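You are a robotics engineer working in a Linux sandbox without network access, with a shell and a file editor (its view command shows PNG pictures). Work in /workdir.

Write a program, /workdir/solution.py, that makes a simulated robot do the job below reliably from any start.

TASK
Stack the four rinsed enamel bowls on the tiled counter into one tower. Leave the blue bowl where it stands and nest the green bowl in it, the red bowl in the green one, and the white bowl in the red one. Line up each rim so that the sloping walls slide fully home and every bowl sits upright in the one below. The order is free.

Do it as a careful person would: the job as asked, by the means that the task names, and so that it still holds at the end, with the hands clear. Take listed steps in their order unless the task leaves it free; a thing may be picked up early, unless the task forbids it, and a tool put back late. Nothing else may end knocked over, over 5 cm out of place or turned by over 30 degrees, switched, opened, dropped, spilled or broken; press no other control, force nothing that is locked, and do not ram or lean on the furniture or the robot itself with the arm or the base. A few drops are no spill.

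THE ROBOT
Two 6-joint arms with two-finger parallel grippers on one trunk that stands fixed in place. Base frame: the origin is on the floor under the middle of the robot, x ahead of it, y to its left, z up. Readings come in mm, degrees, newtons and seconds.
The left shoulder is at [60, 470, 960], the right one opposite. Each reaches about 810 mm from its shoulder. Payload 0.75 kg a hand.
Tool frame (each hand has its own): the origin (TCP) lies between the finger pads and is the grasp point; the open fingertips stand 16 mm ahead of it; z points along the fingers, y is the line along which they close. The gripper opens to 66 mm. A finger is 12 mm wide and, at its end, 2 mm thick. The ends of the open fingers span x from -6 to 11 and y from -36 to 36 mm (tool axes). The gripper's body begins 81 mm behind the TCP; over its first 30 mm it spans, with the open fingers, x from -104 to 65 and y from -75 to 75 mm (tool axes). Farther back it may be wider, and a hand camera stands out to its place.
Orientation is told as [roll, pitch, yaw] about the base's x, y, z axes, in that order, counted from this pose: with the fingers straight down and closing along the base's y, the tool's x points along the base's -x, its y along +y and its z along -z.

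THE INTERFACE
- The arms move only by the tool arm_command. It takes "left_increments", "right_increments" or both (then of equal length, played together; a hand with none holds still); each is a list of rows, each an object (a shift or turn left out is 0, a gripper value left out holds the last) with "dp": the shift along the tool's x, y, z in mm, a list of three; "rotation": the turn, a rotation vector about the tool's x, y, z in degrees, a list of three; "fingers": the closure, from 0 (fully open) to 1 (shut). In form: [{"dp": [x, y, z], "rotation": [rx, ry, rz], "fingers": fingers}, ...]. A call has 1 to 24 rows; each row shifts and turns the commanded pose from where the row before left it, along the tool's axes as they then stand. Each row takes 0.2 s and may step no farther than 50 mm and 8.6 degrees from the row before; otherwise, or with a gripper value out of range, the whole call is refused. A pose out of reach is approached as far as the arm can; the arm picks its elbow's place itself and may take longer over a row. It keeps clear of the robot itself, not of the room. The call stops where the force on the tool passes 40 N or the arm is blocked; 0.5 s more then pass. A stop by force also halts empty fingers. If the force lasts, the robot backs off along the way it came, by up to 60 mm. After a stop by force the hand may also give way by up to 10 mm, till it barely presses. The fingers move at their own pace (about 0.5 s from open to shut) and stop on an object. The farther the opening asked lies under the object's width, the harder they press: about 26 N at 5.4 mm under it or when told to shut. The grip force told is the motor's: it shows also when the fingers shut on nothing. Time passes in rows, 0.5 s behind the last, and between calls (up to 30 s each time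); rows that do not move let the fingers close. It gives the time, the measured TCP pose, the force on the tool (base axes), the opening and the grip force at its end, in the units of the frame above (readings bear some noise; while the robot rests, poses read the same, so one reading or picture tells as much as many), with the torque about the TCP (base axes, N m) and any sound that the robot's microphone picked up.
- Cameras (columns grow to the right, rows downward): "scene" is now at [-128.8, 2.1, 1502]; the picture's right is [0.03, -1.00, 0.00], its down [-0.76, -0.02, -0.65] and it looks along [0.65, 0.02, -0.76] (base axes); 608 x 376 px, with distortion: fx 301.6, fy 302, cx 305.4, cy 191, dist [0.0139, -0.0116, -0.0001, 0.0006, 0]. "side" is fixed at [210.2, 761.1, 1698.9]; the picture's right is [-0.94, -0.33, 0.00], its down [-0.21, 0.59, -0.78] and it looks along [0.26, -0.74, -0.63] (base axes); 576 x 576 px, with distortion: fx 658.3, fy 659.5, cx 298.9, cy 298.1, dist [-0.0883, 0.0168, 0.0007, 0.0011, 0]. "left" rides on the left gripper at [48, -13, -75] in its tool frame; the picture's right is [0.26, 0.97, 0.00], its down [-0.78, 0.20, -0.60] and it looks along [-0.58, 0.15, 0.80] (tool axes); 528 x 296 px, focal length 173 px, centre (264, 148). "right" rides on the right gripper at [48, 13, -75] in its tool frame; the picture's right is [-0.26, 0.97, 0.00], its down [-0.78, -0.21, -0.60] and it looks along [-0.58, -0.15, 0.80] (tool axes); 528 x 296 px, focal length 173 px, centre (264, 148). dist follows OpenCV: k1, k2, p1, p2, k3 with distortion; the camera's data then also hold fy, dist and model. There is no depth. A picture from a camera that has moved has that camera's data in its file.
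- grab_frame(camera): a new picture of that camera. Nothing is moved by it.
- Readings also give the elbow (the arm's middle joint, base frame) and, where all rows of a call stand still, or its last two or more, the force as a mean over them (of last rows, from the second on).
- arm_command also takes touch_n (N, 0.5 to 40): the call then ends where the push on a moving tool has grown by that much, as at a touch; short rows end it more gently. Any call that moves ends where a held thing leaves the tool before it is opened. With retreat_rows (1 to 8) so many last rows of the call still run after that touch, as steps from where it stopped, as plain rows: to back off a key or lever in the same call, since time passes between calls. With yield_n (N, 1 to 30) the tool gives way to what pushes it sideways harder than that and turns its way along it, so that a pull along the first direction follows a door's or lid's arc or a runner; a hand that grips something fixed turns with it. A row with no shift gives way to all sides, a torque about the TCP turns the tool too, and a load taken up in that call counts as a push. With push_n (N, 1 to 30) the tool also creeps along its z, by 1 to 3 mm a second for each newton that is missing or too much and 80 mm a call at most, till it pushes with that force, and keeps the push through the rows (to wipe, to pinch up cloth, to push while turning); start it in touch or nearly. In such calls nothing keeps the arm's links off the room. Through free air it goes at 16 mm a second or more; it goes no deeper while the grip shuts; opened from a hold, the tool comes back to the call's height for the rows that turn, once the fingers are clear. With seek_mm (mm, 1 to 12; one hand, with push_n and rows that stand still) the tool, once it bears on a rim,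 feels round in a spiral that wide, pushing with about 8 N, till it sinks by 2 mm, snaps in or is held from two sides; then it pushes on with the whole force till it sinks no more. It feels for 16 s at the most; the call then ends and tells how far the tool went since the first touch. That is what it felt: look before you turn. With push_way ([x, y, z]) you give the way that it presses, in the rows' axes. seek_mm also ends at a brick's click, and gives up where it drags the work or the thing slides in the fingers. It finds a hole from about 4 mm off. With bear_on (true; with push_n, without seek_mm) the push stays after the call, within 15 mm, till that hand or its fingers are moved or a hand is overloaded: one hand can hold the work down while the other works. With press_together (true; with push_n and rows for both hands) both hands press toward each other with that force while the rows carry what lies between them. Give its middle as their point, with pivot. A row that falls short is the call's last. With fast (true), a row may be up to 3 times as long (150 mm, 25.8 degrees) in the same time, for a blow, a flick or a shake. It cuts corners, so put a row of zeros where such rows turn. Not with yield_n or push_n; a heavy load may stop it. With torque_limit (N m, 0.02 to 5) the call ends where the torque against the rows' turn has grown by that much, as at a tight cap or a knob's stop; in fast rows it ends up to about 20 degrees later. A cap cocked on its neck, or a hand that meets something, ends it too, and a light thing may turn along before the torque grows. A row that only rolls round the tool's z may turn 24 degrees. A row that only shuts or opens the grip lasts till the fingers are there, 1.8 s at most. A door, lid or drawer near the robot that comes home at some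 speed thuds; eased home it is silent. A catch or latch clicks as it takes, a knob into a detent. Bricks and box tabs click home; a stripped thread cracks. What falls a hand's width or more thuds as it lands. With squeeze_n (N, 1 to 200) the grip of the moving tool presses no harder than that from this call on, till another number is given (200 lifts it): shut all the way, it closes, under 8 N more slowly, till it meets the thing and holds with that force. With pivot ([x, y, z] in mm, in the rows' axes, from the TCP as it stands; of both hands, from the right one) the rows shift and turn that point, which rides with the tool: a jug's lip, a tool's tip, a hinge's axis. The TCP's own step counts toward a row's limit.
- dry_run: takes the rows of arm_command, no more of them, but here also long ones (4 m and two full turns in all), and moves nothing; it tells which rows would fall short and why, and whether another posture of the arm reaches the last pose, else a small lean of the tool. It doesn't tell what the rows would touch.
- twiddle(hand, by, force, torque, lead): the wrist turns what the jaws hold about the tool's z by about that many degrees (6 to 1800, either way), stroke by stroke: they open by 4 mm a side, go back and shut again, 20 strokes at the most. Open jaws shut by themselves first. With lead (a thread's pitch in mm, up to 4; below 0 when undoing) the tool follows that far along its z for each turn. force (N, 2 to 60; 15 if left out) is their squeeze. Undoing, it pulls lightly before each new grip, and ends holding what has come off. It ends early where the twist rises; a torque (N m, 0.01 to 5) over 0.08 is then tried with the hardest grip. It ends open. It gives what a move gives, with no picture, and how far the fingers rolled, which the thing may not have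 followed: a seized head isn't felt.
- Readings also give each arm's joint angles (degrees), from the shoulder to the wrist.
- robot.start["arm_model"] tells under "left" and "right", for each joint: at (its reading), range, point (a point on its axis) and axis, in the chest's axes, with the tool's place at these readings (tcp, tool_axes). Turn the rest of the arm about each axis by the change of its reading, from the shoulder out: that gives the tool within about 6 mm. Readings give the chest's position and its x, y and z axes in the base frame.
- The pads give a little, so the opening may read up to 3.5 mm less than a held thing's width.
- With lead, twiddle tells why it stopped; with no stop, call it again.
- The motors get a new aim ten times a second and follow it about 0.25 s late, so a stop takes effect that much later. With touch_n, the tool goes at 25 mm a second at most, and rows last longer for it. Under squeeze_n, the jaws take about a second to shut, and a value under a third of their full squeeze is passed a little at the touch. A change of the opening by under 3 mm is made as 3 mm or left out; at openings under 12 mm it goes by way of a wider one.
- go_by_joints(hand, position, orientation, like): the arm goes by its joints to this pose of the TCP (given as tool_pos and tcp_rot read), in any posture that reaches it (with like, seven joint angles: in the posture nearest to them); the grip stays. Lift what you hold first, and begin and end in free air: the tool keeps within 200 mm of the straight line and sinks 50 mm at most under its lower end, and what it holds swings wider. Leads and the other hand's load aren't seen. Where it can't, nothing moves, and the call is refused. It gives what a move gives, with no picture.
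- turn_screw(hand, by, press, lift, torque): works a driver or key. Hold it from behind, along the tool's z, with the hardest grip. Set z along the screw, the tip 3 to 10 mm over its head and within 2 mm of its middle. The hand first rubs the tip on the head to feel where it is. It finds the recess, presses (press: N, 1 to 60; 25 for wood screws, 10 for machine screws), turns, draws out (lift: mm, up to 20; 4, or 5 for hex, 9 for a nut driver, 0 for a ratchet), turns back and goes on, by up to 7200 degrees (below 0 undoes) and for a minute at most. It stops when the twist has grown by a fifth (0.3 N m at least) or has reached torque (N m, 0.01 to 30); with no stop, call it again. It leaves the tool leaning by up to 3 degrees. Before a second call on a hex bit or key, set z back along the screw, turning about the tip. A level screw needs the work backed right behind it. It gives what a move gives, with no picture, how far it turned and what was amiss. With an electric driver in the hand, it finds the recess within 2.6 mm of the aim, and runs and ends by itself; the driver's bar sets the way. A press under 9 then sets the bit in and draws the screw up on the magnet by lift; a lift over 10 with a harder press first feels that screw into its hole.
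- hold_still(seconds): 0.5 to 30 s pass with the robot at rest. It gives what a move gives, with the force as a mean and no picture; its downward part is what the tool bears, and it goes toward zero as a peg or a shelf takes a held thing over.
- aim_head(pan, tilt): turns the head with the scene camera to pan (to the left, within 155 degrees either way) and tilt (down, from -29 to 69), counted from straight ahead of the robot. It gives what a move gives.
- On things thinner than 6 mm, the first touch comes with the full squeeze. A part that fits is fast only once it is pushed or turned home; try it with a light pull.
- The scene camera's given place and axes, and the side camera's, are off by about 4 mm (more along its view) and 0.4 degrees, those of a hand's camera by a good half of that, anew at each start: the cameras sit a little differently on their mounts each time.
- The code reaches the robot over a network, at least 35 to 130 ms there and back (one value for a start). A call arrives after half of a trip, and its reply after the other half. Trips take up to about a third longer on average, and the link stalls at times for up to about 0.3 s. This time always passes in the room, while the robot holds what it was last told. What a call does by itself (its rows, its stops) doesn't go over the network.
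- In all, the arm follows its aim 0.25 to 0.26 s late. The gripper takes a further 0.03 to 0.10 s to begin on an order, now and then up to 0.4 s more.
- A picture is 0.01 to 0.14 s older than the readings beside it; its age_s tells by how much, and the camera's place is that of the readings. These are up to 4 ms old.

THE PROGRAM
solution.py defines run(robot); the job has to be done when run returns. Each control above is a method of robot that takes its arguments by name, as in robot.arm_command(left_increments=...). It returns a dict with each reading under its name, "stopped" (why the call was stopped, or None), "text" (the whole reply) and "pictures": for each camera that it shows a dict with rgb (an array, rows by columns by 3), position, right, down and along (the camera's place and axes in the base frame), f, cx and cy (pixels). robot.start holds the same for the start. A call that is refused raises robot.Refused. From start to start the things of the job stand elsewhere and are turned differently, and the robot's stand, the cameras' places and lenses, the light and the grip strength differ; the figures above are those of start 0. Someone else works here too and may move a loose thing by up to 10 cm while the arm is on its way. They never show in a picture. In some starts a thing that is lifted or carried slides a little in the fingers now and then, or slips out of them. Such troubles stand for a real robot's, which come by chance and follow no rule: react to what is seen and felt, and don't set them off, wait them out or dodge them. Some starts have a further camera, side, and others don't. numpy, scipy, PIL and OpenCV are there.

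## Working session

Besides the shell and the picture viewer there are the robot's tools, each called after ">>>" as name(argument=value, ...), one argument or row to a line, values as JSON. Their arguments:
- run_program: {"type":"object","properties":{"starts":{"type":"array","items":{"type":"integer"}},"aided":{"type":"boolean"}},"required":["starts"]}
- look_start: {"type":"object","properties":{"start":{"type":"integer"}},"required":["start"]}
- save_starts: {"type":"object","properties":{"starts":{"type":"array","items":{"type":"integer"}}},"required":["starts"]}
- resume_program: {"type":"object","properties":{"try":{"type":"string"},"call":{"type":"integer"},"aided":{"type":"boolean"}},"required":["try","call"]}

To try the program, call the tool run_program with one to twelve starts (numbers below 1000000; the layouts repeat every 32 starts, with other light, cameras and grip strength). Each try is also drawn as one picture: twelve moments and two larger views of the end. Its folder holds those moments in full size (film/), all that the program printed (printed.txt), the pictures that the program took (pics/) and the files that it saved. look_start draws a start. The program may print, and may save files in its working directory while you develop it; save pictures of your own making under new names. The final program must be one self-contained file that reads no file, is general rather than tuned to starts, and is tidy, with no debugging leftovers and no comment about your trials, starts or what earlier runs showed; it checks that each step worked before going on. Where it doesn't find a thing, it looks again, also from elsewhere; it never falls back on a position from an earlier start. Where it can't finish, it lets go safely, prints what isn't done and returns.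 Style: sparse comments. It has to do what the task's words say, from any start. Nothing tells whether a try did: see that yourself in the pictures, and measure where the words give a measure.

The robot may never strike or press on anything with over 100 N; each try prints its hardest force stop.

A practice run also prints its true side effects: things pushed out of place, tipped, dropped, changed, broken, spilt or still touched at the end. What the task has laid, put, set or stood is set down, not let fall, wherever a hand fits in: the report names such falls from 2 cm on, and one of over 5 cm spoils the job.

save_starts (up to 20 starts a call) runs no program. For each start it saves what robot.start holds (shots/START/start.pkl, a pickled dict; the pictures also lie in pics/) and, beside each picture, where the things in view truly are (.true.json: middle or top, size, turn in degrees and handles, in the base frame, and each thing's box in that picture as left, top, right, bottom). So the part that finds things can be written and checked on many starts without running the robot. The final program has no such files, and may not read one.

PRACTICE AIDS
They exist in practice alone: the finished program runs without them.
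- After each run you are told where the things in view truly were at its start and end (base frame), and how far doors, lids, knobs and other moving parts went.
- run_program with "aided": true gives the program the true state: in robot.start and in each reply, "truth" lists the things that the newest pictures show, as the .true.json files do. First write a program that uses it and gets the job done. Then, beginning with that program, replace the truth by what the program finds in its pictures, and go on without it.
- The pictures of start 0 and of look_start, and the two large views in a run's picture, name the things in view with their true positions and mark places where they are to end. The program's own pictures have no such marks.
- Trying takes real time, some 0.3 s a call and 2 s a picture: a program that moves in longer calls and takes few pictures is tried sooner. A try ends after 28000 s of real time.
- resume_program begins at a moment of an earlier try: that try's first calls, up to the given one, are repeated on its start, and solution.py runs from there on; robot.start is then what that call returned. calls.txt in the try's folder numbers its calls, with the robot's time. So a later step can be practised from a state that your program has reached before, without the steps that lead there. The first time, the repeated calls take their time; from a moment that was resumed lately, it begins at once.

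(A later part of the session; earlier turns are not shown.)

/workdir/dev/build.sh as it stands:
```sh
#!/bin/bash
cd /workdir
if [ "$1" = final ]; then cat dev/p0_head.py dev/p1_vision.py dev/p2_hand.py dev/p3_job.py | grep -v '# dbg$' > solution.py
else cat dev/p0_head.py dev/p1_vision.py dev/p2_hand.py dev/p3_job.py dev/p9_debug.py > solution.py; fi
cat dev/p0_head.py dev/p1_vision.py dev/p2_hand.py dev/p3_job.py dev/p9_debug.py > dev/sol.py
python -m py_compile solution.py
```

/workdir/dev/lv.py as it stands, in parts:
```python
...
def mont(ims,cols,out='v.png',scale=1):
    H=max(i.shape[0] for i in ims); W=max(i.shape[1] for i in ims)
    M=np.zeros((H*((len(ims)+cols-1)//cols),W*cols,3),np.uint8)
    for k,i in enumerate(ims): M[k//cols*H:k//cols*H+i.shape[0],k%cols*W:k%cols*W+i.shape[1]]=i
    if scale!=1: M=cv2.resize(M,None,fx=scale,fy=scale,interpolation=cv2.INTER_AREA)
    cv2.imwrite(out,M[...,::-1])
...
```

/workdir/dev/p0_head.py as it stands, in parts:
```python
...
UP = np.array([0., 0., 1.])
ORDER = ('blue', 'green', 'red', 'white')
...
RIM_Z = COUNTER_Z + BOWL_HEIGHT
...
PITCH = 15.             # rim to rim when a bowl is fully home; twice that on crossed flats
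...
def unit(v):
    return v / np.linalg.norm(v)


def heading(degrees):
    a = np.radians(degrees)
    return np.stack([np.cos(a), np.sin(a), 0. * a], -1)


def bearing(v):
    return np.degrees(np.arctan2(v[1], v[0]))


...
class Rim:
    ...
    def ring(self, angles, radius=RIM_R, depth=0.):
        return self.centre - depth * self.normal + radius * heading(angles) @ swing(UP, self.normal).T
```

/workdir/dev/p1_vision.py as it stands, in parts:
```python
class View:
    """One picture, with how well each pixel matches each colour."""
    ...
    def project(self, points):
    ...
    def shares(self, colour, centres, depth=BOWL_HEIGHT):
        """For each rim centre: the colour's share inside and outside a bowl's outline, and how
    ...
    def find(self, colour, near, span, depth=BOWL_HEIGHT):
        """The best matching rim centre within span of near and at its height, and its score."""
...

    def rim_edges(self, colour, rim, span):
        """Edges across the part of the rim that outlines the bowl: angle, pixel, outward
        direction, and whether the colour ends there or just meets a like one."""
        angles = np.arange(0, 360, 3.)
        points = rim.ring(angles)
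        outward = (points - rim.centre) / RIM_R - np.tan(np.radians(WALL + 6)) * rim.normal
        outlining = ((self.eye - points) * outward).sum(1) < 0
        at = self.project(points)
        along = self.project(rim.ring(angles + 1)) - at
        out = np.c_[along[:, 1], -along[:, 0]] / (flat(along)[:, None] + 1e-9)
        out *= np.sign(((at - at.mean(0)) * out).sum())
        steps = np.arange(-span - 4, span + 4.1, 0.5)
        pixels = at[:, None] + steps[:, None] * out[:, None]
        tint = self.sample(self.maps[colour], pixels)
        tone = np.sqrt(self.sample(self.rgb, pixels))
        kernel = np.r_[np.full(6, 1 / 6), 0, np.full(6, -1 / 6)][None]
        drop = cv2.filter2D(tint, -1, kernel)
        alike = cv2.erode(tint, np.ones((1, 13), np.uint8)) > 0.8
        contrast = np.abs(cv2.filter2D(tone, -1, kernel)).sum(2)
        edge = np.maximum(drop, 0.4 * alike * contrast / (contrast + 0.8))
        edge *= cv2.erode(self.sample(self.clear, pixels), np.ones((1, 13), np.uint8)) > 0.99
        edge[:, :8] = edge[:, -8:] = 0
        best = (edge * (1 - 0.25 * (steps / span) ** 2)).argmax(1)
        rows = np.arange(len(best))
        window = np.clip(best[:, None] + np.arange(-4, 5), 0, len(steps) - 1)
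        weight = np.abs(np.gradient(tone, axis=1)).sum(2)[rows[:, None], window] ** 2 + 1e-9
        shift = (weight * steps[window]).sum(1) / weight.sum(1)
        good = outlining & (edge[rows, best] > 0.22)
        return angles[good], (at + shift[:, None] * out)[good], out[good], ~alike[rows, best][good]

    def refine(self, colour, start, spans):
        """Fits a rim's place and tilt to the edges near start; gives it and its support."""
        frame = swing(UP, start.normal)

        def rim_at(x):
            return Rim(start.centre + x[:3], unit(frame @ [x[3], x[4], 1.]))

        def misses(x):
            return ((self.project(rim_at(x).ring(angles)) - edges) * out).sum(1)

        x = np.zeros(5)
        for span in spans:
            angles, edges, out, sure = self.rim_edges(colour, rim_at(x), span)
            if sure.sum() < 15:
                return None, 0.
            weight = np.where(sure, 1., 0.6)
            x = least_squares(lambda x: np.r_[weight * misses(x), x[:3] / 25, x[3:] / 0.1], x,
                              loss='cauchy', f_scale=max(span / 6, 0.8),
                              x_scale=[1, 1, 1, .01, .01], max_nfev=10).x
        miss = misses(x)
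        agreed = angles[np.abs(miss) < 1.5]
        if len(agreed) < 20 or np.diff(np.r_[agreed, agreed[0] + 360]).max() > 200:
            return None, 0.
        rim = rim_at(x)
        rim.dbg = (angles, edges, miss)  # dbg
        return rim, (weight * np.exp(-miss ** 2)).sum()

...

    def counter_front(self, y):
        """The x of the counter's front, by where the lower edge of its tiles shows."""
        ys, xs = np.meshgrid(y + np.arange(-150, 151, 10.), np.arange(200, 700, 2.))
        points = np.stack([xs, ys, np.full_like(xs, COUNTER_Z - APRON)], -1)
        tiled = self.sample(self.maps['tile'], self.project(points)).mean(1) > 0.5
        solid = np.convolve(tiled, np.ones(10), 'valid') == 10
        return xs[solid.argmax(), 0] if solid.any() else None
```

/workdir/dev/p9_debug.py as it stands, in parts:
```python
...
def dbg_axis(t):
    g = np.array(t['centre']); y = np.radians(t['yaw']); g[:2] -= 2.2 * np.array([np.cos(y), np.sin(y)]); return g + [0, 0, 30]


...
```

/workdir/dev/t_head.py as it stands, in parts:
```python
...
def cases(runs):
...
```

```bash
cd /workdir && cat dev/p3_job.py; cat dev/p9_debug.py
```

```text
def off_flat(facet, leeway):
    """A cost for azimuths that miss the flats, if one of these is known."""
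    return lambda azimuth: 0. if facet is None else (wrap(azimuth - facet, FACET) / leeway) ** 2


class Job:
    def __init__(self, robot):
        self.robot = robot
        self.hands = [Hand(robot, side) for side in ('right', 'left')]
        self.level = 1          # bowls in the tower, all of them home
        self.spots = {}         # rim centres of the loose bowls, by the head camera
        self.tower = None       # the same for the tower's top
        self.front = None       # the counter's front edge
        self.facets = {}        # for a bowl, an azimuth that meets a flat
        self.gauges = {}        # for a hand, its skew and its error in height at the tower
        self.refuge = None      # where and how the held bowl can be set down

    def head_view(self):
        return View(self.robot.grab_frame(camera='scene')['pictures']['scene'])

    def outlooks(self):
        for pan in (-5, -28, 22):
            self.robot.aim_head(pan=pan, tilt=42)
            yield self.head_view()
        self.robot.aim_head(pan=-5, tilt=42)
        for hand in self.hands:
            for y in (-400, -100):
                hand.lean = 48.
                hand.move(hand.grip_pose(Rim([480, y * hand.sign, 1160]), -30 * hand.sign))
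                view = hand.view()
                hand.park()
                yield view

    def survey(self):
        """Finds the tower and the loose bowls; tells whether the next one lies in the tower."""
        top, colour = ORDER[self.level - 1:self.level + 1]
        top_z, found = RIM_Z + PITCH * (self.level - 1), {}
        for view in self.outlooks():
            self.front = self.front or view.counter_front(0.)
            x, span = (self.front + 170, (190, 570)) if self.front else (540, (240, 570))
            for name in set(ORDER[self.level - 1:]) - set(found):
                z, depth = (top_z, self.top_depth()) if name == top else (RIM_Z, BOWL_HEIGHT)
                spot, score = view.find(name, np.array([x, -90, z]), span, depth)
                dbg('survey', name, spot, '%.2f' % score)  # dbg
                if score > (0.45 if name == 'blue' else 0.6):
                    found[name] = spot
            if top in found and colour in found:
                self.tower = found.pop(top)
                self.spots.update(found)
                return False
            if top not in found and self.tower is not None:
                spot, score = view.find(colour, self.tower + 25 * UP, 120, PITCH)
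                dbg('survey inside', colour, spot, '%.2f' % score)  # dbg
                if score > 0.45:
                    if flat(spot - self.tower) > 50:
                        self.tower = spot - 25 * UP
                    self.spots.pop(colour, None)
                    return True
        raise Trouble(f'the {top if colour in found else colour} bowl is not found')

    def top_depth(self):
        return BOWL_HEIGHT if self.level == 1 else PITCH

    def others(self, colour):
        return [spot for name, spot in self.spots.items() if name != colour]

    def relay_spot(self, colour):
        """A free place on the counter that both hands reach, and how far it is for them."""
        bowls = np.array([self.tower, *self.spots.values()])
        front = min(self.front or np.inf, bowls[:, 0].min() - 45)
        xs, ys = np.meshgrid(front + np.arange(46, LANE, 4.), np.arange(-250, 251, 4.))
        places = np.c_[xs.ravel(), ys.ravel(), np.full(xs.size, RIM_Z)]
        room = np.min([flat(places - top) for top in [self.tower, *self.others(colour)]], 0)
        far = np.max([hand.distance(places) for hand in self.hands], 0)
        cost = (np.maximum(far, 0.5 * far + 335) + 1.5 * np.maximum(172 - room, 0)
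                + 1e3 * (room < 158) + 0.6 * np.maximum(front + 62 - places[:, 0], 0))
        best = cost.argmin()
        return places[best], far[best] if room[best] >= 158 else np.inf

    def plan(self, colour):
        """The hand that takes the bowl, and where it hands it on if it can't reach the tower."""
        def stretch(hand):
            return max(hand.distance(self.spots[colour]), hand.distance(self.tower))

        hand = min(self.hands, key=stretch)
        giver = min(self.hands, key=lambda hand: hand.distance(self.spots[colour]))
        taker = min(self.hands, key=lambda hand: hand.distance(self.tower))
        if stretch(hand) > FAR and giver is not taker:
            spot, far = self.relay_spot(colour)
            if max(far, taker.distance(self.tower)) < stretch(hand) - 15:
                return giver, spot
        if stretch(hand) > FAR + 60:
            raise Trouble(f'the {colour} bowl or the tower is out of reach')
        return hand, None

    def inspect(self, hand, colour, height, level):
        """Measures the tower's top rim, expected so far over the last bowl that is home."""
        azimuth = hand.best_azimuth(Rim(self.tower + PITCH * UP), self.others(colour))
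        pos, rot = hand.grip_pose(Rim(self.tower), azimuth)
        rise = 75 if level else 95
        hand.move((pos + (rise + 40) * UP, rot), (pos + rise * UP, rot))
        return hand.look(colour, Rim(self.tower + height * UP), 110, level)

    def gauge(self, hand):
        """Measures the tower before a bowl goes in, to compare with afterwards."""
        base = self.inspect(hand, ORDER[self.level - 1], 0., True).centre
        error = base[2] - self.tower[2]
        if flat(base - self.tower) > 35:
            raise Trouble('the tower was moved')
        if self.level > 1 and hand in self.gauges and error > self.gauges[hand][1] + 9:
            self.level -= 1
            self.tower = self.tower - PITCH * UP
            raise Trouble(f'the {ORDER[self.level]} bowl has come up again')
        self.gauges[hand] = hand.skew, error
        return base

    def pinch(self, hand, colour, rim, floor=None):
        """Grips the wall on a flat; in the tower, no deeper than floor, the next rim's height."""
        def height(azimuth):
            return np.inf if floor is None else rim.ring(azimuth + 180)[2] - floor

        def dislike(azimuth):
            return off_flat(self.facets.get(colour), 2.)(azimuth) + max(14 - height(azimuth), 0)

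        def target():
            return hand.grip_pose(rim, azimuth, np.clip(height(azimuth) - 2, 8, GRIP_DEPTH))

        level = floor is None
        obstacles = self.others(colour) + [self.tower] * level
        hand.fingers(40)
        for _ in range(6):
            azimuth = hand.best_azimuth(rim, obstacles, dislike)
            pos, rot = target()
            back = 15 * unit(hand.shoulder - pos)
            hand.move((pos + back + 100 * UP, rot), (pos + 60 * UP, rot))
            before, rim = rim, hand.look(colour, rim, 120, level)
            if flat(rim.centre - before.centre) > 30:
                continue
            pos, rot = target()
            pos, hand.astride = pos - hand.lag() * [0, 0, 1], True
            hand.move((pos + 30 * UP, rot), (pos + 6 * UP, rot), step=15)
            before, rim = rim, hand.look(colour, rim, 110, level)
            if flat(rim.centre - before.centre) < 15 and hand.settle(*target()):
                dbg('grip', colour, 'az %.0f' % azimuth, 'miss', hand.pose()[0] - target()[0], dbg_joints(hand))  # dbg
                hand.fingers(0)
                dbg('pinch gap', hand.gap())  # dbg
                if 1.5 < hand.gap() < 4.2:
                    hand.take(rim)
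                    self.facets[colour] = azimuth
                    self.refuge = np.r_[rim.centre[:2], rim.centre[2] if level else floor + PITCH], azimuth
                    return
                self.facets[colour] = azimuth + FACET / 2
                hand.fingers(40)
            else: dbg('no settle', hand.pose()[0] - target()[0], dbg_joints(hand))  # dbg
            hand.withdraw()
        raise Trouble(f'no firm grip on the {colour} bowl')

    def low_way(self, hand, colour, goal, azimuth):
        """Steps toward goal, as (rim centre, azimuth), as far as a bowl held low has room."""
        start, first = self.refuge
        obstacles = [self.tower, *self.others(colour)]
        count = int(flat(goal - start) / 22) + 1
        way = []
        for part in np.arange(1, count + 1) / count:
            place, turned = start + part * (goal - start) * [1, 1, 0], first + part * (azimuth - first)
            place[0] = min(place[0], (self.front or np.inf) + LANE)
            if (min(flat(place - top) for top in obstacles) < 2 * RIM_R + 20
                    or hand.room(*hand.carry_pose(place + 20 * UP, turned), obstacles) < 15):
                break
            way.append((place, turned))
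        return way

    def carry(self, hand, colour, goal, azimuth):
        """Brings the bowl over goal, low for as long as it can be, so that a slip is a short fall."""
        def move_low(way):
            hand.move(*(hand.carry_pose(place + 45 * UP, turned) for place, turned in way), step=24)
            self.refuge = way[-1]
            hand.check_load(colour)
            if not hand.firm:
                raise Trouble(f'the {colour} bowl slid in the fingers')

        move_low([self.refuge])
        if self.tower_shift(hand).any():
            raise Trouble('the tower was moved')
        way = self.low_way(hand, colour, goal, azimuth)
        if way:
            move_low(way)
        place, turned = self.refuge
        if flat(goal - place) > 5:
            height = self.tower[2] + BOWL_HEIGHT + 40
            hand.move(hand.carry_pose(np.r_[place[:2], height], turned),
                      hand.carry_pose(np.r_[goal[:2], height], azimuth), step=30)
            self.refuge = goal, azimuth
            hand.check_load(colour)

    def lower(self, hand, centre, azimuth, twists=()):
        """Lowers the bowl to centre and presses lightly, twisting it to and fro."""
        stages = [[(45, 0)], [(18, 0)], [(2, 0), (-11, 0)] + [(-11, twist) for twist in twists]]
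        shift = np.zeros(3)
        for stage in stages:
            hand.move(*(hand.carry_pose(centre + shift + rise * UP, azimuth + twist, 3. * (rise < 40))
                        for rise, twist in stage), step=10, degrees=3.5)
            dbg('  stage', stage[0][0], 'lag', hand.lag(), 'off', hand.held().centre - centre, hand.state[hand.side + '_force'], dbg_joints(hand))  # dbg
            if stage is stages[0] and hand.lag()[2] > 20:
                raise Trouble('the bowl met something on its way down')
            shift += np.clip(centre - hand.held().centre, -6, 6) * [1, 1, 0]

    def set_down(self, hand, colour):
        self.lower(hand, *self.refuge)
        for _ in range(3):
            if hand.lag()[2] > 10:
                break
            hand.nudge(-5 * UP)
        dbg('set down lag', hand.lag())  # dbg
        self.facets[colour] = self.refuge[1]
        hand.let_go()

    def tower_shift(self, hand):
        """How far the tower has been moved, as the head sees it past the held bowl."""
        pos, rot = hand.pose()
        bowl = np.vstack([hand.held().ring(np.arange(0, 360, 20.), *ring) for ring in PROFILE])
        corners = np.vstack([np.eye(3), -np.eye(3)])
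        balls = [pos + rot @ ball[:3] + ball[3] * corners for ball in HAND_BALLS]
        view = self.head_view()
        view.clear *= 1 - view.shadow([bowl, np.vstack(balls[1:]), balls[0]], 3)
        (_, here), (spot, score) = (view.find(ORDER[self.level - 1], self.tower, span, self.top_depth())
                                    for span in (6, 120))
        dbg('tower check %.2f %.2f' % (here, score), spot - self.tower)  # dbg
        return (spot - self.tower) * (score > max(here + 0.25, 0.5))

    def nest(self, hand, colour, home):
        """Lowers the held bowl into the tower, turning it between tries till the flats line up."""
        below = ORDER[self.level - 1]
        hand.skew = self.gauges[hand][0]
        for further in (20, 10, 20, 5, None):
            azimuth = self.refuge[1]
            self.lower(hand, home, azimuth, (6, -6, 3, 0))
            rim = hand.check_load(colour)
            dbg('SEAT', colour, 'az %.0f' % azimuth, rim.centre - home, 'tilt %.1f' % angle(rim.normal, UP), 'lag', hand.lag(), hand.state[hand.side + '_force'], dbg_tower())  # dbg
            if rim.centre[2] - home[2] < 0.7 * PITCH or not hand.firm or further is None:
                break
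            self.facets[below] = azimuth + further
            self.lift_and_turn(hand, colour, home, 2.)
        self.facets[colour] = azimuth
        hand.let_go()

    def seat_azimuth(self, hand, colour, home, leeway):
        facet = self.facets.get(ORDER[self.level - 1])
        return hand.best_azimuth(Rim(home), self.others(colour), off_flat(facet, leeway))

    def lift_and_turn(self, hand, colour, home, leeway):
        before, after = self.refuge[1], self.seat_azimuth(hand, colour, home, leeway)
        hand.move(hand.carry_pose(home + 62 * UP, before), hand.carry_pose(home + 62 * UP, after), step=14)
        self.refuge = home, after
        hand.check_load(colour)

    def fetch(self, hand, colour):
        """Takes a bowl from the counter into the tower."""
        home = self.gauge(hand) + PITCH * UP
        self.pinch(hand, colour, Rim(self.spots[colour]))
        self.carry(hand, colour, home, self.seat_azimuth(hand, colour, home, 4.))
        shift = self.tower_shift(hand)
        if shift.any():
            self.tower, home = self.tower + shift, home + shift
            self.refuge = home, self.seat_azimuth(hand, colour, home, 4.)
            hand.move(hand.carry_pose(home + 85 * UP, self.refuge[1]), step=30)
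        self.nest(hand, colour, home)
        del self.spots[colour]

    def hand_on(self, hand, colour, place):
        self.pinch(hand, colour, Rim(self.spots[colour]))
        place = np.r_[place[:2], self.refuge[0][2]]
        self.carry(hand, colour, place, hand.best_azimuth(Rim(place), [self.tower, *self.others(colour)]))
        self.set_down(hand, colour)

    def see_home(self, hand, colour):
        """Measures how the bowl sits in the tower, and seats it anew till it is home."""
        for tries_left in (3, 2, 1, 0):
            hand.skew, error = self.gauges.setdefault(hand, (np.eye(3), 0.))
            rim = self.inspect(hand, colour, PITCH + error, False)
            floor, tilt = self.tower[2] + error, angle(rim.normal, UP)
            dbg('INSPECT', colour, 'pitch %.1f tilt %.1f' % (rim.centre[2] - floor, tilt), dbg_tower())  # dbg
            if abs(rim.centre[2] - floor - PITCH) < 6.5 and tilt < 4.5:
                self.tower, self.level = self.tower + PITCH * UP, self.level + 1
                return
            if tries_left:
                home = np.r_[(rim.centre - 45 * rim.normal)[:2], floor + PITCH]
                self.pinch(hand, colour, rim, floor)
                self.facets.setdefault(ORDER[self.level - 1], self.facets[colour] + FACET / 2)
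                self.lift_and_turn(hand, colour, home, 2.)
                self.nest(hand, colour, home)
        raise Trouble(f'the {colour} bowl does not slide home')

    def advance(self):
        """One go at the next bowl: nests it, seats it anew, or hands it on."""
        colour = ORDER[self.level]
        if self.survey():
            hand = min(self.gauges or self.hands, key=lambda hand: hand.distance(self.tower))
            hand.lean = lean_for(hand.distance(self.tower))
            return self.see_home(hand, colour)
        hand, relay = self.plan(colour)
        goal = self.tower if relay is None else relay
        hand.lean = lean_for(max(hand.distance(self.spots[colour]), hand.distance(goal)))
        dbg('PLAN', colour, hand.side, 'lean %.0f' % hand.lean, 'dist %.0f' % hand.distance(goal), 'relay', relay, 'front', self.front)  # dbg
        if relay is not None:
            return self.hand_on(hand, colour, relay)
        self.fetch(hand, colour)
        self.see_home(hand, colour)

    def clear_hands(self):
        """Sets down what is still held, and parks both hands."""
        for hand in self.hands:
            if hand.load is not None and hand.gap() > 1.5:
                place, azimuth = self.refuge
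                at = hand.held().centre
                if flat(at - place) > 15:
                    height = max(at[2], self.tower[2] + BOWL_HEIGHT + 40)
                    hand.move(*(hand.carry_pose(np.r_[to[:2], height], azimuth) for to in (at, place)), step=20)
                self.set_down(hand, ORDER[self.level])
            if hand.astride:
                hand.let_go()
            hand.park()


def lean_for(distance):
    return np.interp(distance, (620, 700), (35, 48))


def run(robot):
    job = Job(robot)
    level, setbacks = 1, 0
    for _ in range(30):
        try:
            job.clear_hands()
            if job.level == len(ORDER) or setbacks > 5:
                break
            job.advance()
        except (Trouble, robot.Refused) as trouble:
            dbg('TROUBLE', trouble)  # dbg
            print(f'Setback: {trouble}.')
            setbacks += 1
        if job.level > level:
            level, setbacks = job.level, 0
    if job.level < len(ORDER):
        print(f'Not nested: {", ".join(ORDER[job.level:])}.')
    else:
        print('All four bowls are nested.')


import pickle, traceback
np.set_printoptions(precision=1, suppress=True, linewidth=250)
LOG = []; LINES = []; TRUTH = {'t': [], 'clock': 0}


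def dbg(*a):
    LINES.append('%5.1f ' % TRUTH['clock'] + ' '.join(str(x) for x in a))


def dbg_axis(t):
    g = np.array(t['centre']); y = np.radians(t['yaw']); g[:2] -= 2.2 * np.array([np.cos(y), np.sin(y)]); return g + [0, 0, 30]


def dbg_near(p):
    T = [t for t in TRUTH['t'] if 'bowl' in t['name'] and 'centre' in t]
    return min(T, key=lambda t: np.linalg.norm((dbg_axis(t) - p - [0, 0, 6]) * [1, 1, 2])) if T else None


def dbg_tower():
    T = [t for t in TRUTH['t'] if 'bowl' in t['name']]
    C = sorted([t for t in T if 'centre' in t], key=lambda t: t['centre'][2])
    if not C: return ''
    return 'TRUE ' + ' '.join('(%.0f,%.0f,%.0f t%d y%d)' % (*dbg_axis(t), t['tilt'], t['yaw'] % 40) for t in C if flat(dbg_axis(t) - dbg_axis(C[-1])) < 100)


def dbg_joints(hand):
    return 'd %.0f J %s' % (np.linalg.norm(hand.wrist(*hand.pose())), np.array(hand.state[hand.side + '_joint angles'][4:]))


def dbg_look(hand, colour, guess, rim, span):
    LOG[-1].update(span=span, colour=colour, guess=(guess.centre, guess.normal), skew=hand.skew, rim=rim and (rim.centre, rim.normal))
    if rim is None: return dbg('  look', len(LOG) - 1, colour, 'NONE')
    t = dbg_near(rim.centre); pos, rot = hand.pose()
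    tip = pos + rot @ FINGERTIP - rim.centre
    dbg('  look', len(LOG) - 1, colour, 'vs guess', rim.centre - guess.centre, 'n', np.degrees(rim.normal[:2]), 'sup %.0f' % rim.support, 'tipdepth %.1f' % -(tip @ rim.normal), 'gap', hand.gap(),
        *(('| vs true', rim.centre - dbg_axis(t), 'tilt', t['tilt'], 'yaw', t['yaw'] % 40) if t else ()))


class Proxy:
    def __init__(s, r): s.r = r; s.start = r.start; s.Refused = r.Refused; s.last = r.start
    def __getattr__(s, name):
        def call(**k):
            out = getattr(s.r, name)(**k)
            if name == 'grab_frame':
                TRUTH['t'] = out.get('truth') or []
                LOG.append(dict(cam=k['camera'], pic=out['pictures'][k['camera']], truth=TRUTH['t'], state={a: b for a, b in s.last.items() if a not in ('pictures', 'truth', 'text')}))
            else:
                s.last = out; TRUTH['clock'] = out.get('clock', TRUTH['clock'])
            return out
        return call


real_run = run


def run(robot):
    try:
        real_run(Proxy(robot))
    except Exception:
        dbg(traceback.format_exc()); print(traceback.format_exc())
    finally:
        open('notes.txt', 'w').write('\n'.join(LINES) + '\n')
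        pickle.dump(LOG, open('log.pkl', 'wb'))
```

```bash
cd /workdir && ls; ls dev; cat dev/t_head.py; cat dev/lv.py; cat dev/nt.sh; ls runs 2>/dev/null | tail -30
```

```text
__pycache__
dev
m0.png
m1.png
m2.png
pics
runs
shots
solution.py
start0
summ.py
summ2.py
v.png
v2.png
base.py
build.sh
crops.py
cs.py
e1.py
e2.py
e3.py
e4.py
e5.py
e6.py
fr.py
ik.py
lg.py
lv.py
mont.py
nt.sh
p0_head.py
p1_vision.py
p2_hand.py
p3_job.py
p9_debug.py
reach.py
show.py
sol.py
t_head.py
t_reg.py
t_survey.py
t_why.py
vt.py
vt2.py
x1.py
import sys,glob; sys.path.insert(0,'dev')
from lv import *
def cases(runs):
    for run in runs:
        L=load(run); seen=set()
        for i,e in enumerate(L):
            if e['cam']!='scene': continue
            st=e['state']
            if abs(st['left_tool_pos'][1])<480 or abs(st['right_tool_pos'][1])<480: continue
            T=sorted([t for t in e['truth'] if 'bowl' in t['name'] and 'centre' in t],key=lambda t:-t['centre'][2])
            if not T or T[0]['centre'][2]<960: continue
            top=T[0]; S=[t for t in T if flat(np.array(t['centre'])-top['centre'])<50]
            key=(tuple(np.round(np.array(top['centre'])/2)),round(e['pic']['right'][0],1))
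            if key in seen: continue
            seen.add(key); yield run,i,e,S
if __name__=='__main__':
    ims=[]
    for run,i,e,S in cases([p.split('/')[1] for a in sys.argv[1:] for p in sorted(glob.glob(f'runs/{a}*/log.pkl'))]):
        v=View(e['pic']); p=v.project(dbg_axis(S[0])).astype(int)
        im=cv2.resize(np.array(e['pic']['rgb'])[p[1]-35:p[1]+45,p[0]-40:p[0]+40],None,fx=3,fy=3,interpolation=cv2.INTER_CUBIC)
        cv2.putText(im,'%s:%d z%d t%d'%(run[9:],i,S[0]['centre'][2],S[0]['tilt']),(2,12),0,0.45,(255,255,255),1); ims.append(im)
    print(len(ims)); mont(ims[:30],6)
import sys; sys.path.insert(0,'dev')
from sol import *
class Rb: pass
def load(run): return pickle.load(open(f'runs/{run}/log.pkl','rb'))
def view_of(e):
    if e['cam']=='scene': return View(e['pic']),None
    r=Rb(); r.start=e['state']; r.grab_frame=lambda camera:{'pictures':{camera:e['pic']}}
    h=Hand(r,e['cam']); h.skew=e.get('skew',np.eye(3)); return h.view(),h
def draw(e,refit=True,S=2,maps=False):
    v,h=view_of(e)
    im=np.array(e['pic']['rgb']).copy()
    if maps and 'colour' in e: im=(np.dstack([v.maps[e['colour']]]*3)*255).astype(np.uint8)
    im[v.clear<0.5]=(im[v.clear<0.5]*0.5+[60,0,60]).astype(np.uint8)
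    im=cv2.resize(im,None,fx=S,fy=S,interpolation=cv2.INTER_CUBIC)
    def ring(r,c): 
        for p in v.project(r.ring(np.arange(0,360,4.))): cv2.circle(im,tuple(int(x) for x in (p+.5)*S-.5),1,c,-1)
    txt=''
    if 'guess' in e:
        g=Rim(*e['guess']); ring(g,(0,255,255))
        r=v.measure(e['colour'],g,e.get('span',40)) if refit else (e['rim'] and Rim(*e['rim']))
        if r is not None:
            ring(r,(255,0,255))
            if hasattr(r,'dbg'):
                for p,m in zip(r.dbg[1],r.dbg[2]): cv2.circle(im,tuple(int(x) for x in (p+.5)*S-.5),2,(0,255,0) if abs(m)<1.5 else (255,0,0),-1)
                txt='%s sup %.0f'%(r.centre-g.centre,r.support)
        else: txt='NONE'
    cv2.putText(im,txt,(5,20),0,0.6,(255,255,255),2)
    return im
def mont(ims,cols,out='v.png',scale=1):
    H=max(i.shape[0] for i in ims); W=max(i.shape[1] for i in ims)
    M=np.zeros((H*((len(ims)+cols-1)//cols),W*cols,3),np.uint8)
    for k,i in enumerate(ims): M[k//cols*H:k//cols*H+i.shape[0],k%cols*W:k%cols*W+i.shape[1]]=i
    if scale!=1: M=cv2.resize(M,None,fx=scale,fy=scale,interpolation=cv2.INTER_AREA)
    cv2.imwrite(out,M[...,::-1])
if __name__=='__main__':
    ims=[]; maps='-m' in sys.argv
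    for a in sys.argv[1:]:
        if a=='-m': continue
        run,idx=a.split(':'); L=load(run)
        for i in idx.split(','): ims.append(draw(L[int(i)],maps=maps))
    mont(ims,2,scale=0.75)
#!/bin/bash
# nt.sh run from to [pattern to drop]
awk -v a=$2 -v b=$3 '$1>=a && $1<=b' runs/$1/notes.txt | grep -v -E "${4:-survey|tower check}" | sed -E 's/ +/ /g; s/\[ /[/g; s/vs guess/g/; s/tipdepth/dep/; s/vs true/t/' | cut -c1-210
003_start0
004_start0
005_start0
006_start0
007_start0
007_start10
007_start21
007_start7
008_start0
008_start10
008_start21
008_start7
009_start0
009_start10
009_start2
009_start7
010_start0
011_start0
011_start10
011_start13
011_start19
011_start6
011_start7
```

```bash
cd /workdir && cat > dev/t_seat.py <<'EOF'
import sys,glob; sys.path.insert(0,'dev')
from t_head import *
for run,i,e,S in cases([p.split('/')[1] for a in sys.argv[1:] for p in sorted(glob.glob(f'runs/{a}*/log.pkl'))]):
    print(run,i,' '.join('%s(%.0f,%.0f,%.0f t%d)'%(t['name'][:12],*dbg_axis(t),t['tilt']) for t in S))
print(e['truth'][0])
EOF
python dev/t_seat.py 007 008 009 010 011 | cut -c1-200
```

```text
Traceback (most recent call last):
  File "/workdir/dev/t_seat.py", line 3, in <module>
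    for run,i,e,S in cases([p.split('/')[1] for a in sys.argv[1:] for p in sorted(glob.glob(f'runs/{a}*/log.pkl'))]):
                     ~~~~~^^^^^^^^^^^^^^^^^^^^^^^^^^^^^^^^^^^^^^^^^^^^^^^^^^^^^^^^^^^^^^^^^^^^^^^^^^^^^^^^^^^^^^^^^^
  File "/workdir/dev/t_head.py", line 7, in cases
    if e['cam']!='scene': continue
       ~^^^^^^^
TypeError: tuple indices must be integers or slices, not str
```

```bash
cd /workdir && python dev/t_seat.py 009 010 011 2>&1 | cut -c1-200 | tail -60
```

```text
009_start0 24 enamel bowl(504,25,996 t0)
009_start0 30 enamel bowl(504,25,996 t0)
009_start0 31 enamel bowl(504,25,996 t0)
009_start10 9 enamel bowl(469,-3,996 t0)
009_start10 36 enamel bowl(471,-6,1011 t0) enamel bowl(471,-6,996 t0)
009_start2 68 enamel bowl(622,21,996 t0)
009_start2 77 enamel bowl(627,21,1011 t0) enamel bowl(627,21,996 t0)
009_start7 17 enamel bowl(487,23,996 t0)
009_start7 28 enamel bowl(489,20,1011 t0) enamel bowl(489,20,996 t0)
009_start7 67 enamel bowl(481,32,1041 t18) enamel bowl(472,27,1011 t0) enamel bowl(472,26,996 t0)
009_start7 68 enamel bowl(481,32,1041 t18) enamel bowl(472,27,1011 t0) enamel bowl(472,26,996 t0)
009_start7 69 enamel bowl(481,32,1041 t18) enamel bowl(472,27,1011 t0) enamel bowl(472,26,996 t0)
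011_start0 17 enamel bowl(502,24,996 t0)
011_start0 28 enamel bowl(502,18,1011 t0) enamel bowl(502,18,996 t0)
011_start10 15 enamel bowl(489,-10,996 t0)
011_start10 30 enamel bowl(492,-12,1012 t2) enamel bowl(493,-12,996 t0)
011_start13 28 enamel bowl(635,82,997 t2)
011_start13 43 enamel bowl(642,82,1013 t3) enamel bowl(643,82,996 t0)
011_start13 88 enamel bowl(670,84,1028 t1) enamel bowl(670,84,1012 t2) enamel bowl(670,83,996 t0)
011_start13 102 enamel bowl(669,84,1026 t0) enamel bowl(670,84,1011 t0) enamel bowl(670,83,996 t0)
011_start13 127 enamel bowl(676,81,1026 t0) enamel bowl(676,82,1011 t0) enamel bowl(676,82,996 t0)
011_start13 141 enamel bowl(672,80,1026 t0) enamel bowl(673,80,1011 t0) enamel bowl(673,80,996 t0)
011_start13 155 enamel bowl(669,79,1026 t0) enamel bowl(669,79,1011 t0) enamel bowl(669,79,996 t0)
011_start19 14 enamel bowl(608,-12,996 t0)
011_start19 27 enamel bowl(608,-13,1011 t0) enamel bowl(607,-13,996 t0)
011_start6 38 enamel bowl(635,24,1008 t22)
011_start6 52 enamel bowl(647,34,1008 t22)
011_start6 59 enamel bowl(644,25,996 t1)
011_start6 76 enamel bowl(641,25,1012 t1) enamel bowl(641,27,996 t0)
011_start6 106 enamel bowl(703,101,1011 t1) enamel bowl(703,101,996 t0)
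011_start7 15 enamel bowl(491,11,996 t0)
011_start7 28 enamel bowl(494,8,1012 t1) enamel bowl(496,8,996 t0)
{'name': 'enamel bowl', 'centre': [496.0, 6.0, 966.0], 'size': [145.0, 148.0, 61.0], 'yaw': -77.0, 'tilt': 0, 'foot_top_z': [935.0, 996.0]}
```

```bash
cd /workdir && cat > dev/t_seat.py <<'EOF'
import sys,glob; sys.path.insert(0,'dev')
from t_head import *
def guess_colour(v,S):
    c=dbg_axis(S[0])[None]
    return max(ORDER,key=lambda k:v.shares(k,c,15)[0][0])
ims=[]
for run,i,e,S in cases([p.split('/')[1] for a in sys.argv[1:] for p in sorted(glob.glob(f'runs/{a}*/log.pkl'))]):
    v=View(e['pic']); p=v.project(dbg_axis(S[0])).astype(int)
    col=guess_colour(v,S)
    sl=np.s_[p[1]-26:p[1]+40,p[0]-36:p[0]+36]
    im=np.array(e['pic']['rgb'])[sl]; m=(np.dstack([v.maps[col][sl]]*3)*255).astype(np.uint8)
    im=cv2.resize(np.hstack([im,m]),None,fx=4,fy=4,interpolation=cv2.INTER_NEAREST)
    cv2.putText(im,'%s:%d z%d t%d'%(run[9:],i,S[0]['centre'][2],S[0]['tilt']),(2,12),0,0.45,(255,255,255),1); ims.append(im)
mont([ims[k] for k in (0,3,4,7,8,12,13,18,19,21,22,27)],3)
EOF
python dev/t_seat.py 009 011
```

```text
(no output)
```

View /workdir/v.png

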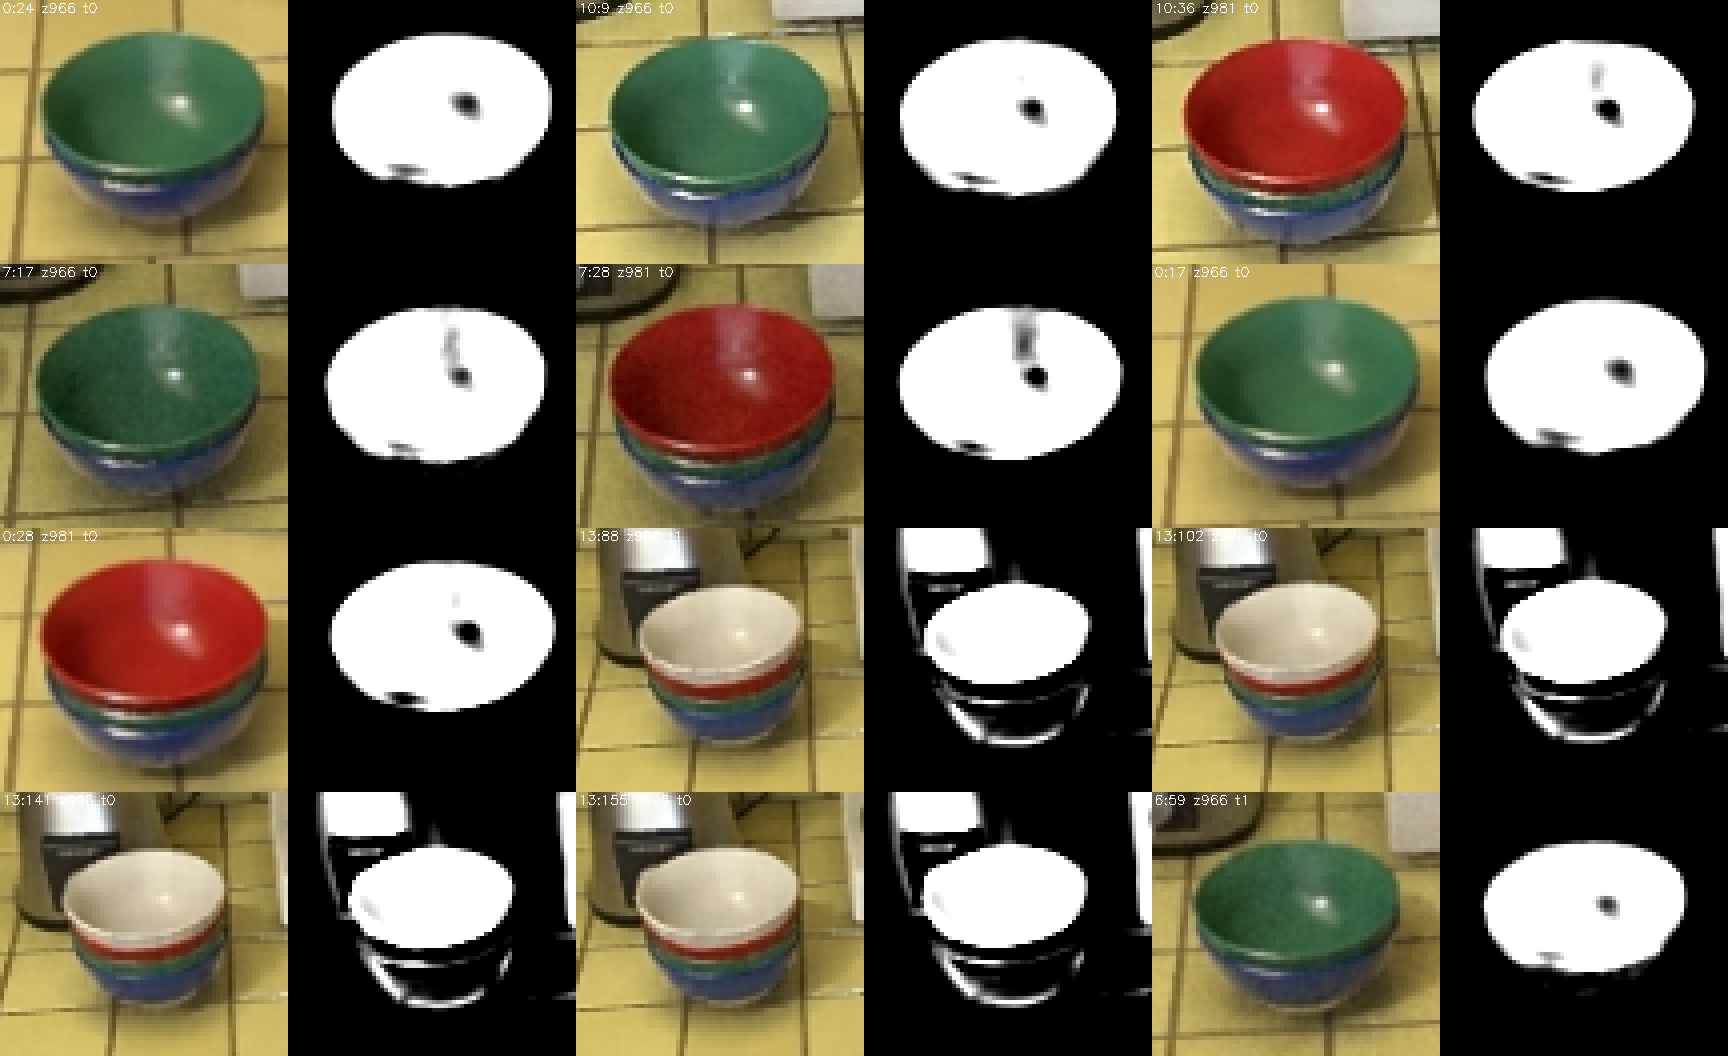

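```bash
cd /workdir && python - <<'EOF'
import re
s=open('dev/p1_vision.py').read()
s=s.replace('''    def rim_edges(self, colour, rim, span):
        """Edges across the part of the rim that outlines the bowl: angle, pixel, outward
        direction, and whether the colour ends there or just meets a like one."""''','''    def rim_edges(self, colour, rim, span, near=False):
        """Edges across the part of the rim that outlines the bowl, or else its near part: angle,
        pixel, outward direction, and whether the colour ends there or just meets a like one."""''')
s=s.replace('''        outlining = ((self.eye - points) * outward).sum(1) < 0
''','''        facing = ((self.eye - points) * outward).sum(1)
        wanted = facing > 0.4 * facing.max() if near else facing < 0
''')
s=s.replace("good = outlining & (edge","good = wanted & (edge")
s=s.replace('''    def refine(self, colour, start, spans):''','''    def misses(self, rim, angles, pixels, out):
        return ((self.project(rim.ring(angles)) - pixels) * out).sum(1)

    def refine(self, colour, start, spans):''')
s=s.replace('''            return ((self.project(rim_at(x).ring(angles)) - edges) * out).sum(1)
''','''            return self.misses(rim_at(x), angles, edges, out)
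''')
s=s.replace('''    def counter_front(self, y):''','''    def seating(self, colour, floor):
        """The rims of a bowl and of the one that it lies in, which is near floor; or None.
        The colour reaches from the far side of the first to the near side of the second."""
        def rims(x):
            below, normal = floor + [x[0], x[1], 0], unit(np.array([x[3], x[4], 1.]))
            return Rim(below + (PITCH + x[2]) * UP + 25 * (normal - UP), normal), Rim(below)

        def misses(x):
            return np.concatenate([self.misses(rim, *arc[:3])[arc[3]] for rim, arc in zip(rims(x), arcs)])

        x = np.zeros(5)
        for span in (8, 6, 4, 3, 3):
            arcs = [self.rim_edges(colour, rim, span, near) for rim, near in zip(rims(x), (False, True))]
            if min(arc[3].sum() for arc in arcs) < 15:
                return None
            x = least_squares(lambda x: np.r_[misses(x), x[:3] / 50, x[3:] / 0.2], x, loss='cauchy',
                              f_scale=span / 6, x_scale=[1, 1, 1, .01, .01], max_nfev=10).x
        self.dbg = (arcs, misses(x))  # dbg
        return rims(x) if (np.abs(misses(x)) < 1).sum() > 50 else None

    def counter_front(self, y):''')
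open('dev/p1_vision.py','w').write(s)
EOF
dev/build.sh
cat > dev/t_seat.py <<'EOF'
import sys,glob; sys.path.insert(0,'dev')
from t_head import *
def guess_colour(v,S):
    c=dbg_axis(S[0])[None]
    return max(ORDER[1:],key=lambda k:v.shares(k,c,15)[0][0])
ims=[]
for run,i,e,S in cases([p.split('/')[1] for a in sys.argv[1:] for p in sorted(glob.glob(f'runs/{a}*/log.pkl'))]):
    v=View(e['pic']); p=v.project(dbg_axis(S[0])).astype(int)
    col=guess_colour(v,S); fz=RIM_Z+PITCH*(ORDER.index(col)-1)
    spot,sc=v.find(col,np.r_[dbg_axis(S[0])[:2]+[20,-20],fz+PITCH],120,PITCH)
    r=v.seating(col,spot-PITCH*UP)
    t='%s:%d %s TRUE rise %.0f t%d | sc %.2f'%(run,i,col,dbg_axis(S[0])[2]-fz-PITCH,S[0]['tilt'],sc)
    if r is None: print(t,'NONE'); continue
    top,low=r; arcs,m=v.dbg
    d=heading(bearing(low.centre-v.eye))
    print(t,'rise %.1f'%(top.centre[2]-fz-PITCH),'n',np.degrees(top.normal[:2]),'far %.1f'%(top.ring(bearing(d))[2]-fz-PITCH),'n %d rms %.2f'%((abs(m)<1).sum(),m.std()),low.centre[:2]-dbg_axis(S[-1])[:2])
    x0,y0=p[0]-40,p[1]-32
    im=cv2.resize(np.array(e['pic']['rgb'])[y0:y0+72,x0:x0+80],None,fx=4,fy=4,interpolation=cv2.INTER_CUBIC)
    for a in arcs:
        for q in a[1][a[3]]: cv2.circle(im,tuple(int(x) for x in (q-[x0,y0]+.5)*4-.5),1,(0,255,255),-1)
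    for q in v.project(top.ring(np.arange(0,360,8.))): cv2.circle(im,tuple(int(x) for x in (q-[x0,y0]+.5)*4-.5),1,(255,0,255),-1)
    cv2.putText(im,'%s:%d z%d t%d'%(run[9:],i,S[0]['centre'][2],S[0]['tilt']),(2,12),0,0.45,(255,255,255),1); ims.append(im)
mont(ims[:30],6,scale=0.8)
EOF
python dev/t_seat.py 009 011
```

```text
009_start0:24 green TRUE rise 0 t0 | sc 0.99 rise -4.3 n [-0.5 -0.6] far -3.7 n 104 rms 0.45 [13.6 -4.3]
009_start0:30 green TRUE rise 0 t0 | sc 1.00 rise -2.8 n [ 0.  -0.1] far -2.8 n 104 rms 0.44 [12.1 -3.7]
009_start0:31 green TRUE rise 0 t0 | sc 1.00 rise -3.3 n [-0.5 -0.6] far -2.6 n 104 rms 0.43 [11.9 -5.1]
009_start10:9 green TRUE rise 0 t0 | sc 0.99 rise -4.8 n [-3.3 -0.7] far -0.4 n 105 rms 0.46 [7.  2.5]
009_start10:36 red TRUE rise 0 t0 | sc 0.98 rise -6.8 n [ 0.  -0.2] far -6.8 n 108 rms 0.32 [12.9  2.5]
009_start2:68 green TRUE rise 0 t0 | sc 0.97 rise 3.3 n [ 6.  -4.4] far -4.3 n 100 rms 0.51 [8.7 2.8]
009_start2:77 red TRUE rise 0 t0 | sc 0.97 rise -6.7 n [ 0.2 -1.3] far -6.8 n 104 rms 0.39 [14.1  3.5]
009_start7:17 green TRUE rise 0 t0 | sc 0.99 rise -4.5 n [-1.  -0.5] far -3.2 n 102 rms 0.47 [ 4.8 -0.6]
009_start7:28 red TRUE rise 0 t0 | sc 0.97 rise -7.1 n [-1.4 -0.6] far -5.2 n 104 rms 0.54 [8.8 0.3]
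009_start7:67 white TRUE rise 15 t18 | sc 0.60 rise 13.6 n [-16.5  -9.4] far 36.0 n 104 rms 0.69 [10.3  5.8]
009_start7:68 white TRUE rise 15 t18 | sc 0.61 rise 13.3 n [-16.   -9.2] far 35.4 n 106 rms 0.73 [9.2 6.5]
009_start7:69 white TRUE rise 15 t18 | sc 0.61 rise 13.0 n [-18.7  -7.3] far 37.4 n 100 rms 0.80 [11.6  5. ]
011_start0:17 green TRUE rise 0 t0 | sc 0.98 rise -4.8 n [-0.8 -1.1] far -3.7 n 102 rms 0.64 [14.1 -4.2]
011_start0:28 red TRUE rise 0 t0 | sc 0.97 rise -6.5 n [-0.5 -0.8] far -5.8 n 106 rms 0.59 [17.  -3.5]
011_start10:15 green TRUE rise 0 t0 | sc 1.00 rise -3.6 n [-1.  -0.8] far -2.3 n 104 rms 0.46 [7.4 1.7]
011_start10:30 red TRUE rise 1 t2 | sc 1.00 rise -5.1 n [ 1.6 -1. ] far -7.2 n 106 rms 0.30 [11.6  2.8]
011_start13:28 green TRUE rise 1 t2 | sc 0.94 rise -0.8 n [-2.  -3.2] far 2.4 n 104 rms 0.45 [17.1  4.3]
011_start13:43 red TRUE rise 2 t3 | sc 0.96 rise -4.0 n [ 0.1 -0.5] far -4.0 n 106 rms 0.31 [23.4  4. ]
011_start13:88 white TRUE rise 2 t1 | sc 0.95 rise 1.0 n [0.4 2. ] far 0.1 n 106 rms 0.32 [23.8  7. ]
011_start13:102 white TRUE rise 0 t0 | sc 0.92 rise 1.6 n [-0.9  0.5] far 2.7 n 106 rms 0.33 [18.9  6.1]
011_start13:127 white TRUE rise 0 t0 | sc 0.93 rise 1.0 n [-0.3  1.3] far 1.1 n 108 rms 0.25 [20.   6.7]
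011_start13:141 white TRUE rise 0 t0 | sc 0.94 rise 1.8 n [-0.2  1. ] far 1.9 n 107 rms 0.29 [18.7  7.1]
011_start13:155 white TRUE rise 0 t0 | sc 0.93 rise 3.5 n [1.6 0.3] far 1.4 n 107 rms 0.30 [19.  7.]
011_start19:14 green TRUE rise 0 t0 | sc 0.99 rise -3.4 n [ 0.  -0.3] far -3.5 n 105 rms 0.37 [7.5 0.9]
011_start19:27 red TRUE rise 0 t0 | sc 0.97 rise -7.9 n [ 1.2 -0.4] far -9.5 n 106 rms 0.30 [15.7  1.4]
011_start6:38 green TRUE rise 12 t22 | sc 0.60 rise 8.6 n [14.5 17.3] far -11.6 n 84 rms 1.00 [14.6  9.6]
011_start6:52 green TRUE rise 12 t22 | sc 0.62 rise 8.3 n [10.1 18.5] far -6.4 n 83 rms 0.93 [13.2  9.5]
011_start6:59 green TRUE rise 0 t1 | sc 0.99 rise -4.5 n [-1.1 -0.6] far -2.9 n 97 rms 0.53 [9.1 2.8]
011_start6:76 red TRUE rise 1 t1 | sc 0.98 rise -2.8 n [ 2.5 -0.9] far -6.0 n 97 rms 0.48 [15.   3.4]
011_start6:106 red TRUE rise 0 t1 | sc 0.95 rise -6.6 n [-3.2 -0.4] far -2.4 n 103 rms 0.51 [14.7  4.1]
011_start7:15 green TRUE rise 0 t0 | sc 0.98 rise -4.3 n [-0.9 -0.5] far -3.2 n 102 rms 0.54 [ 5.1 -0.6]
011_start7:28 red TRUE rise 1 t1 | sc 0.99 rise -5.2 n [ 1.4 -0.5] far -7.0 n 106 rms 0.30 [7.5 0.4]
```

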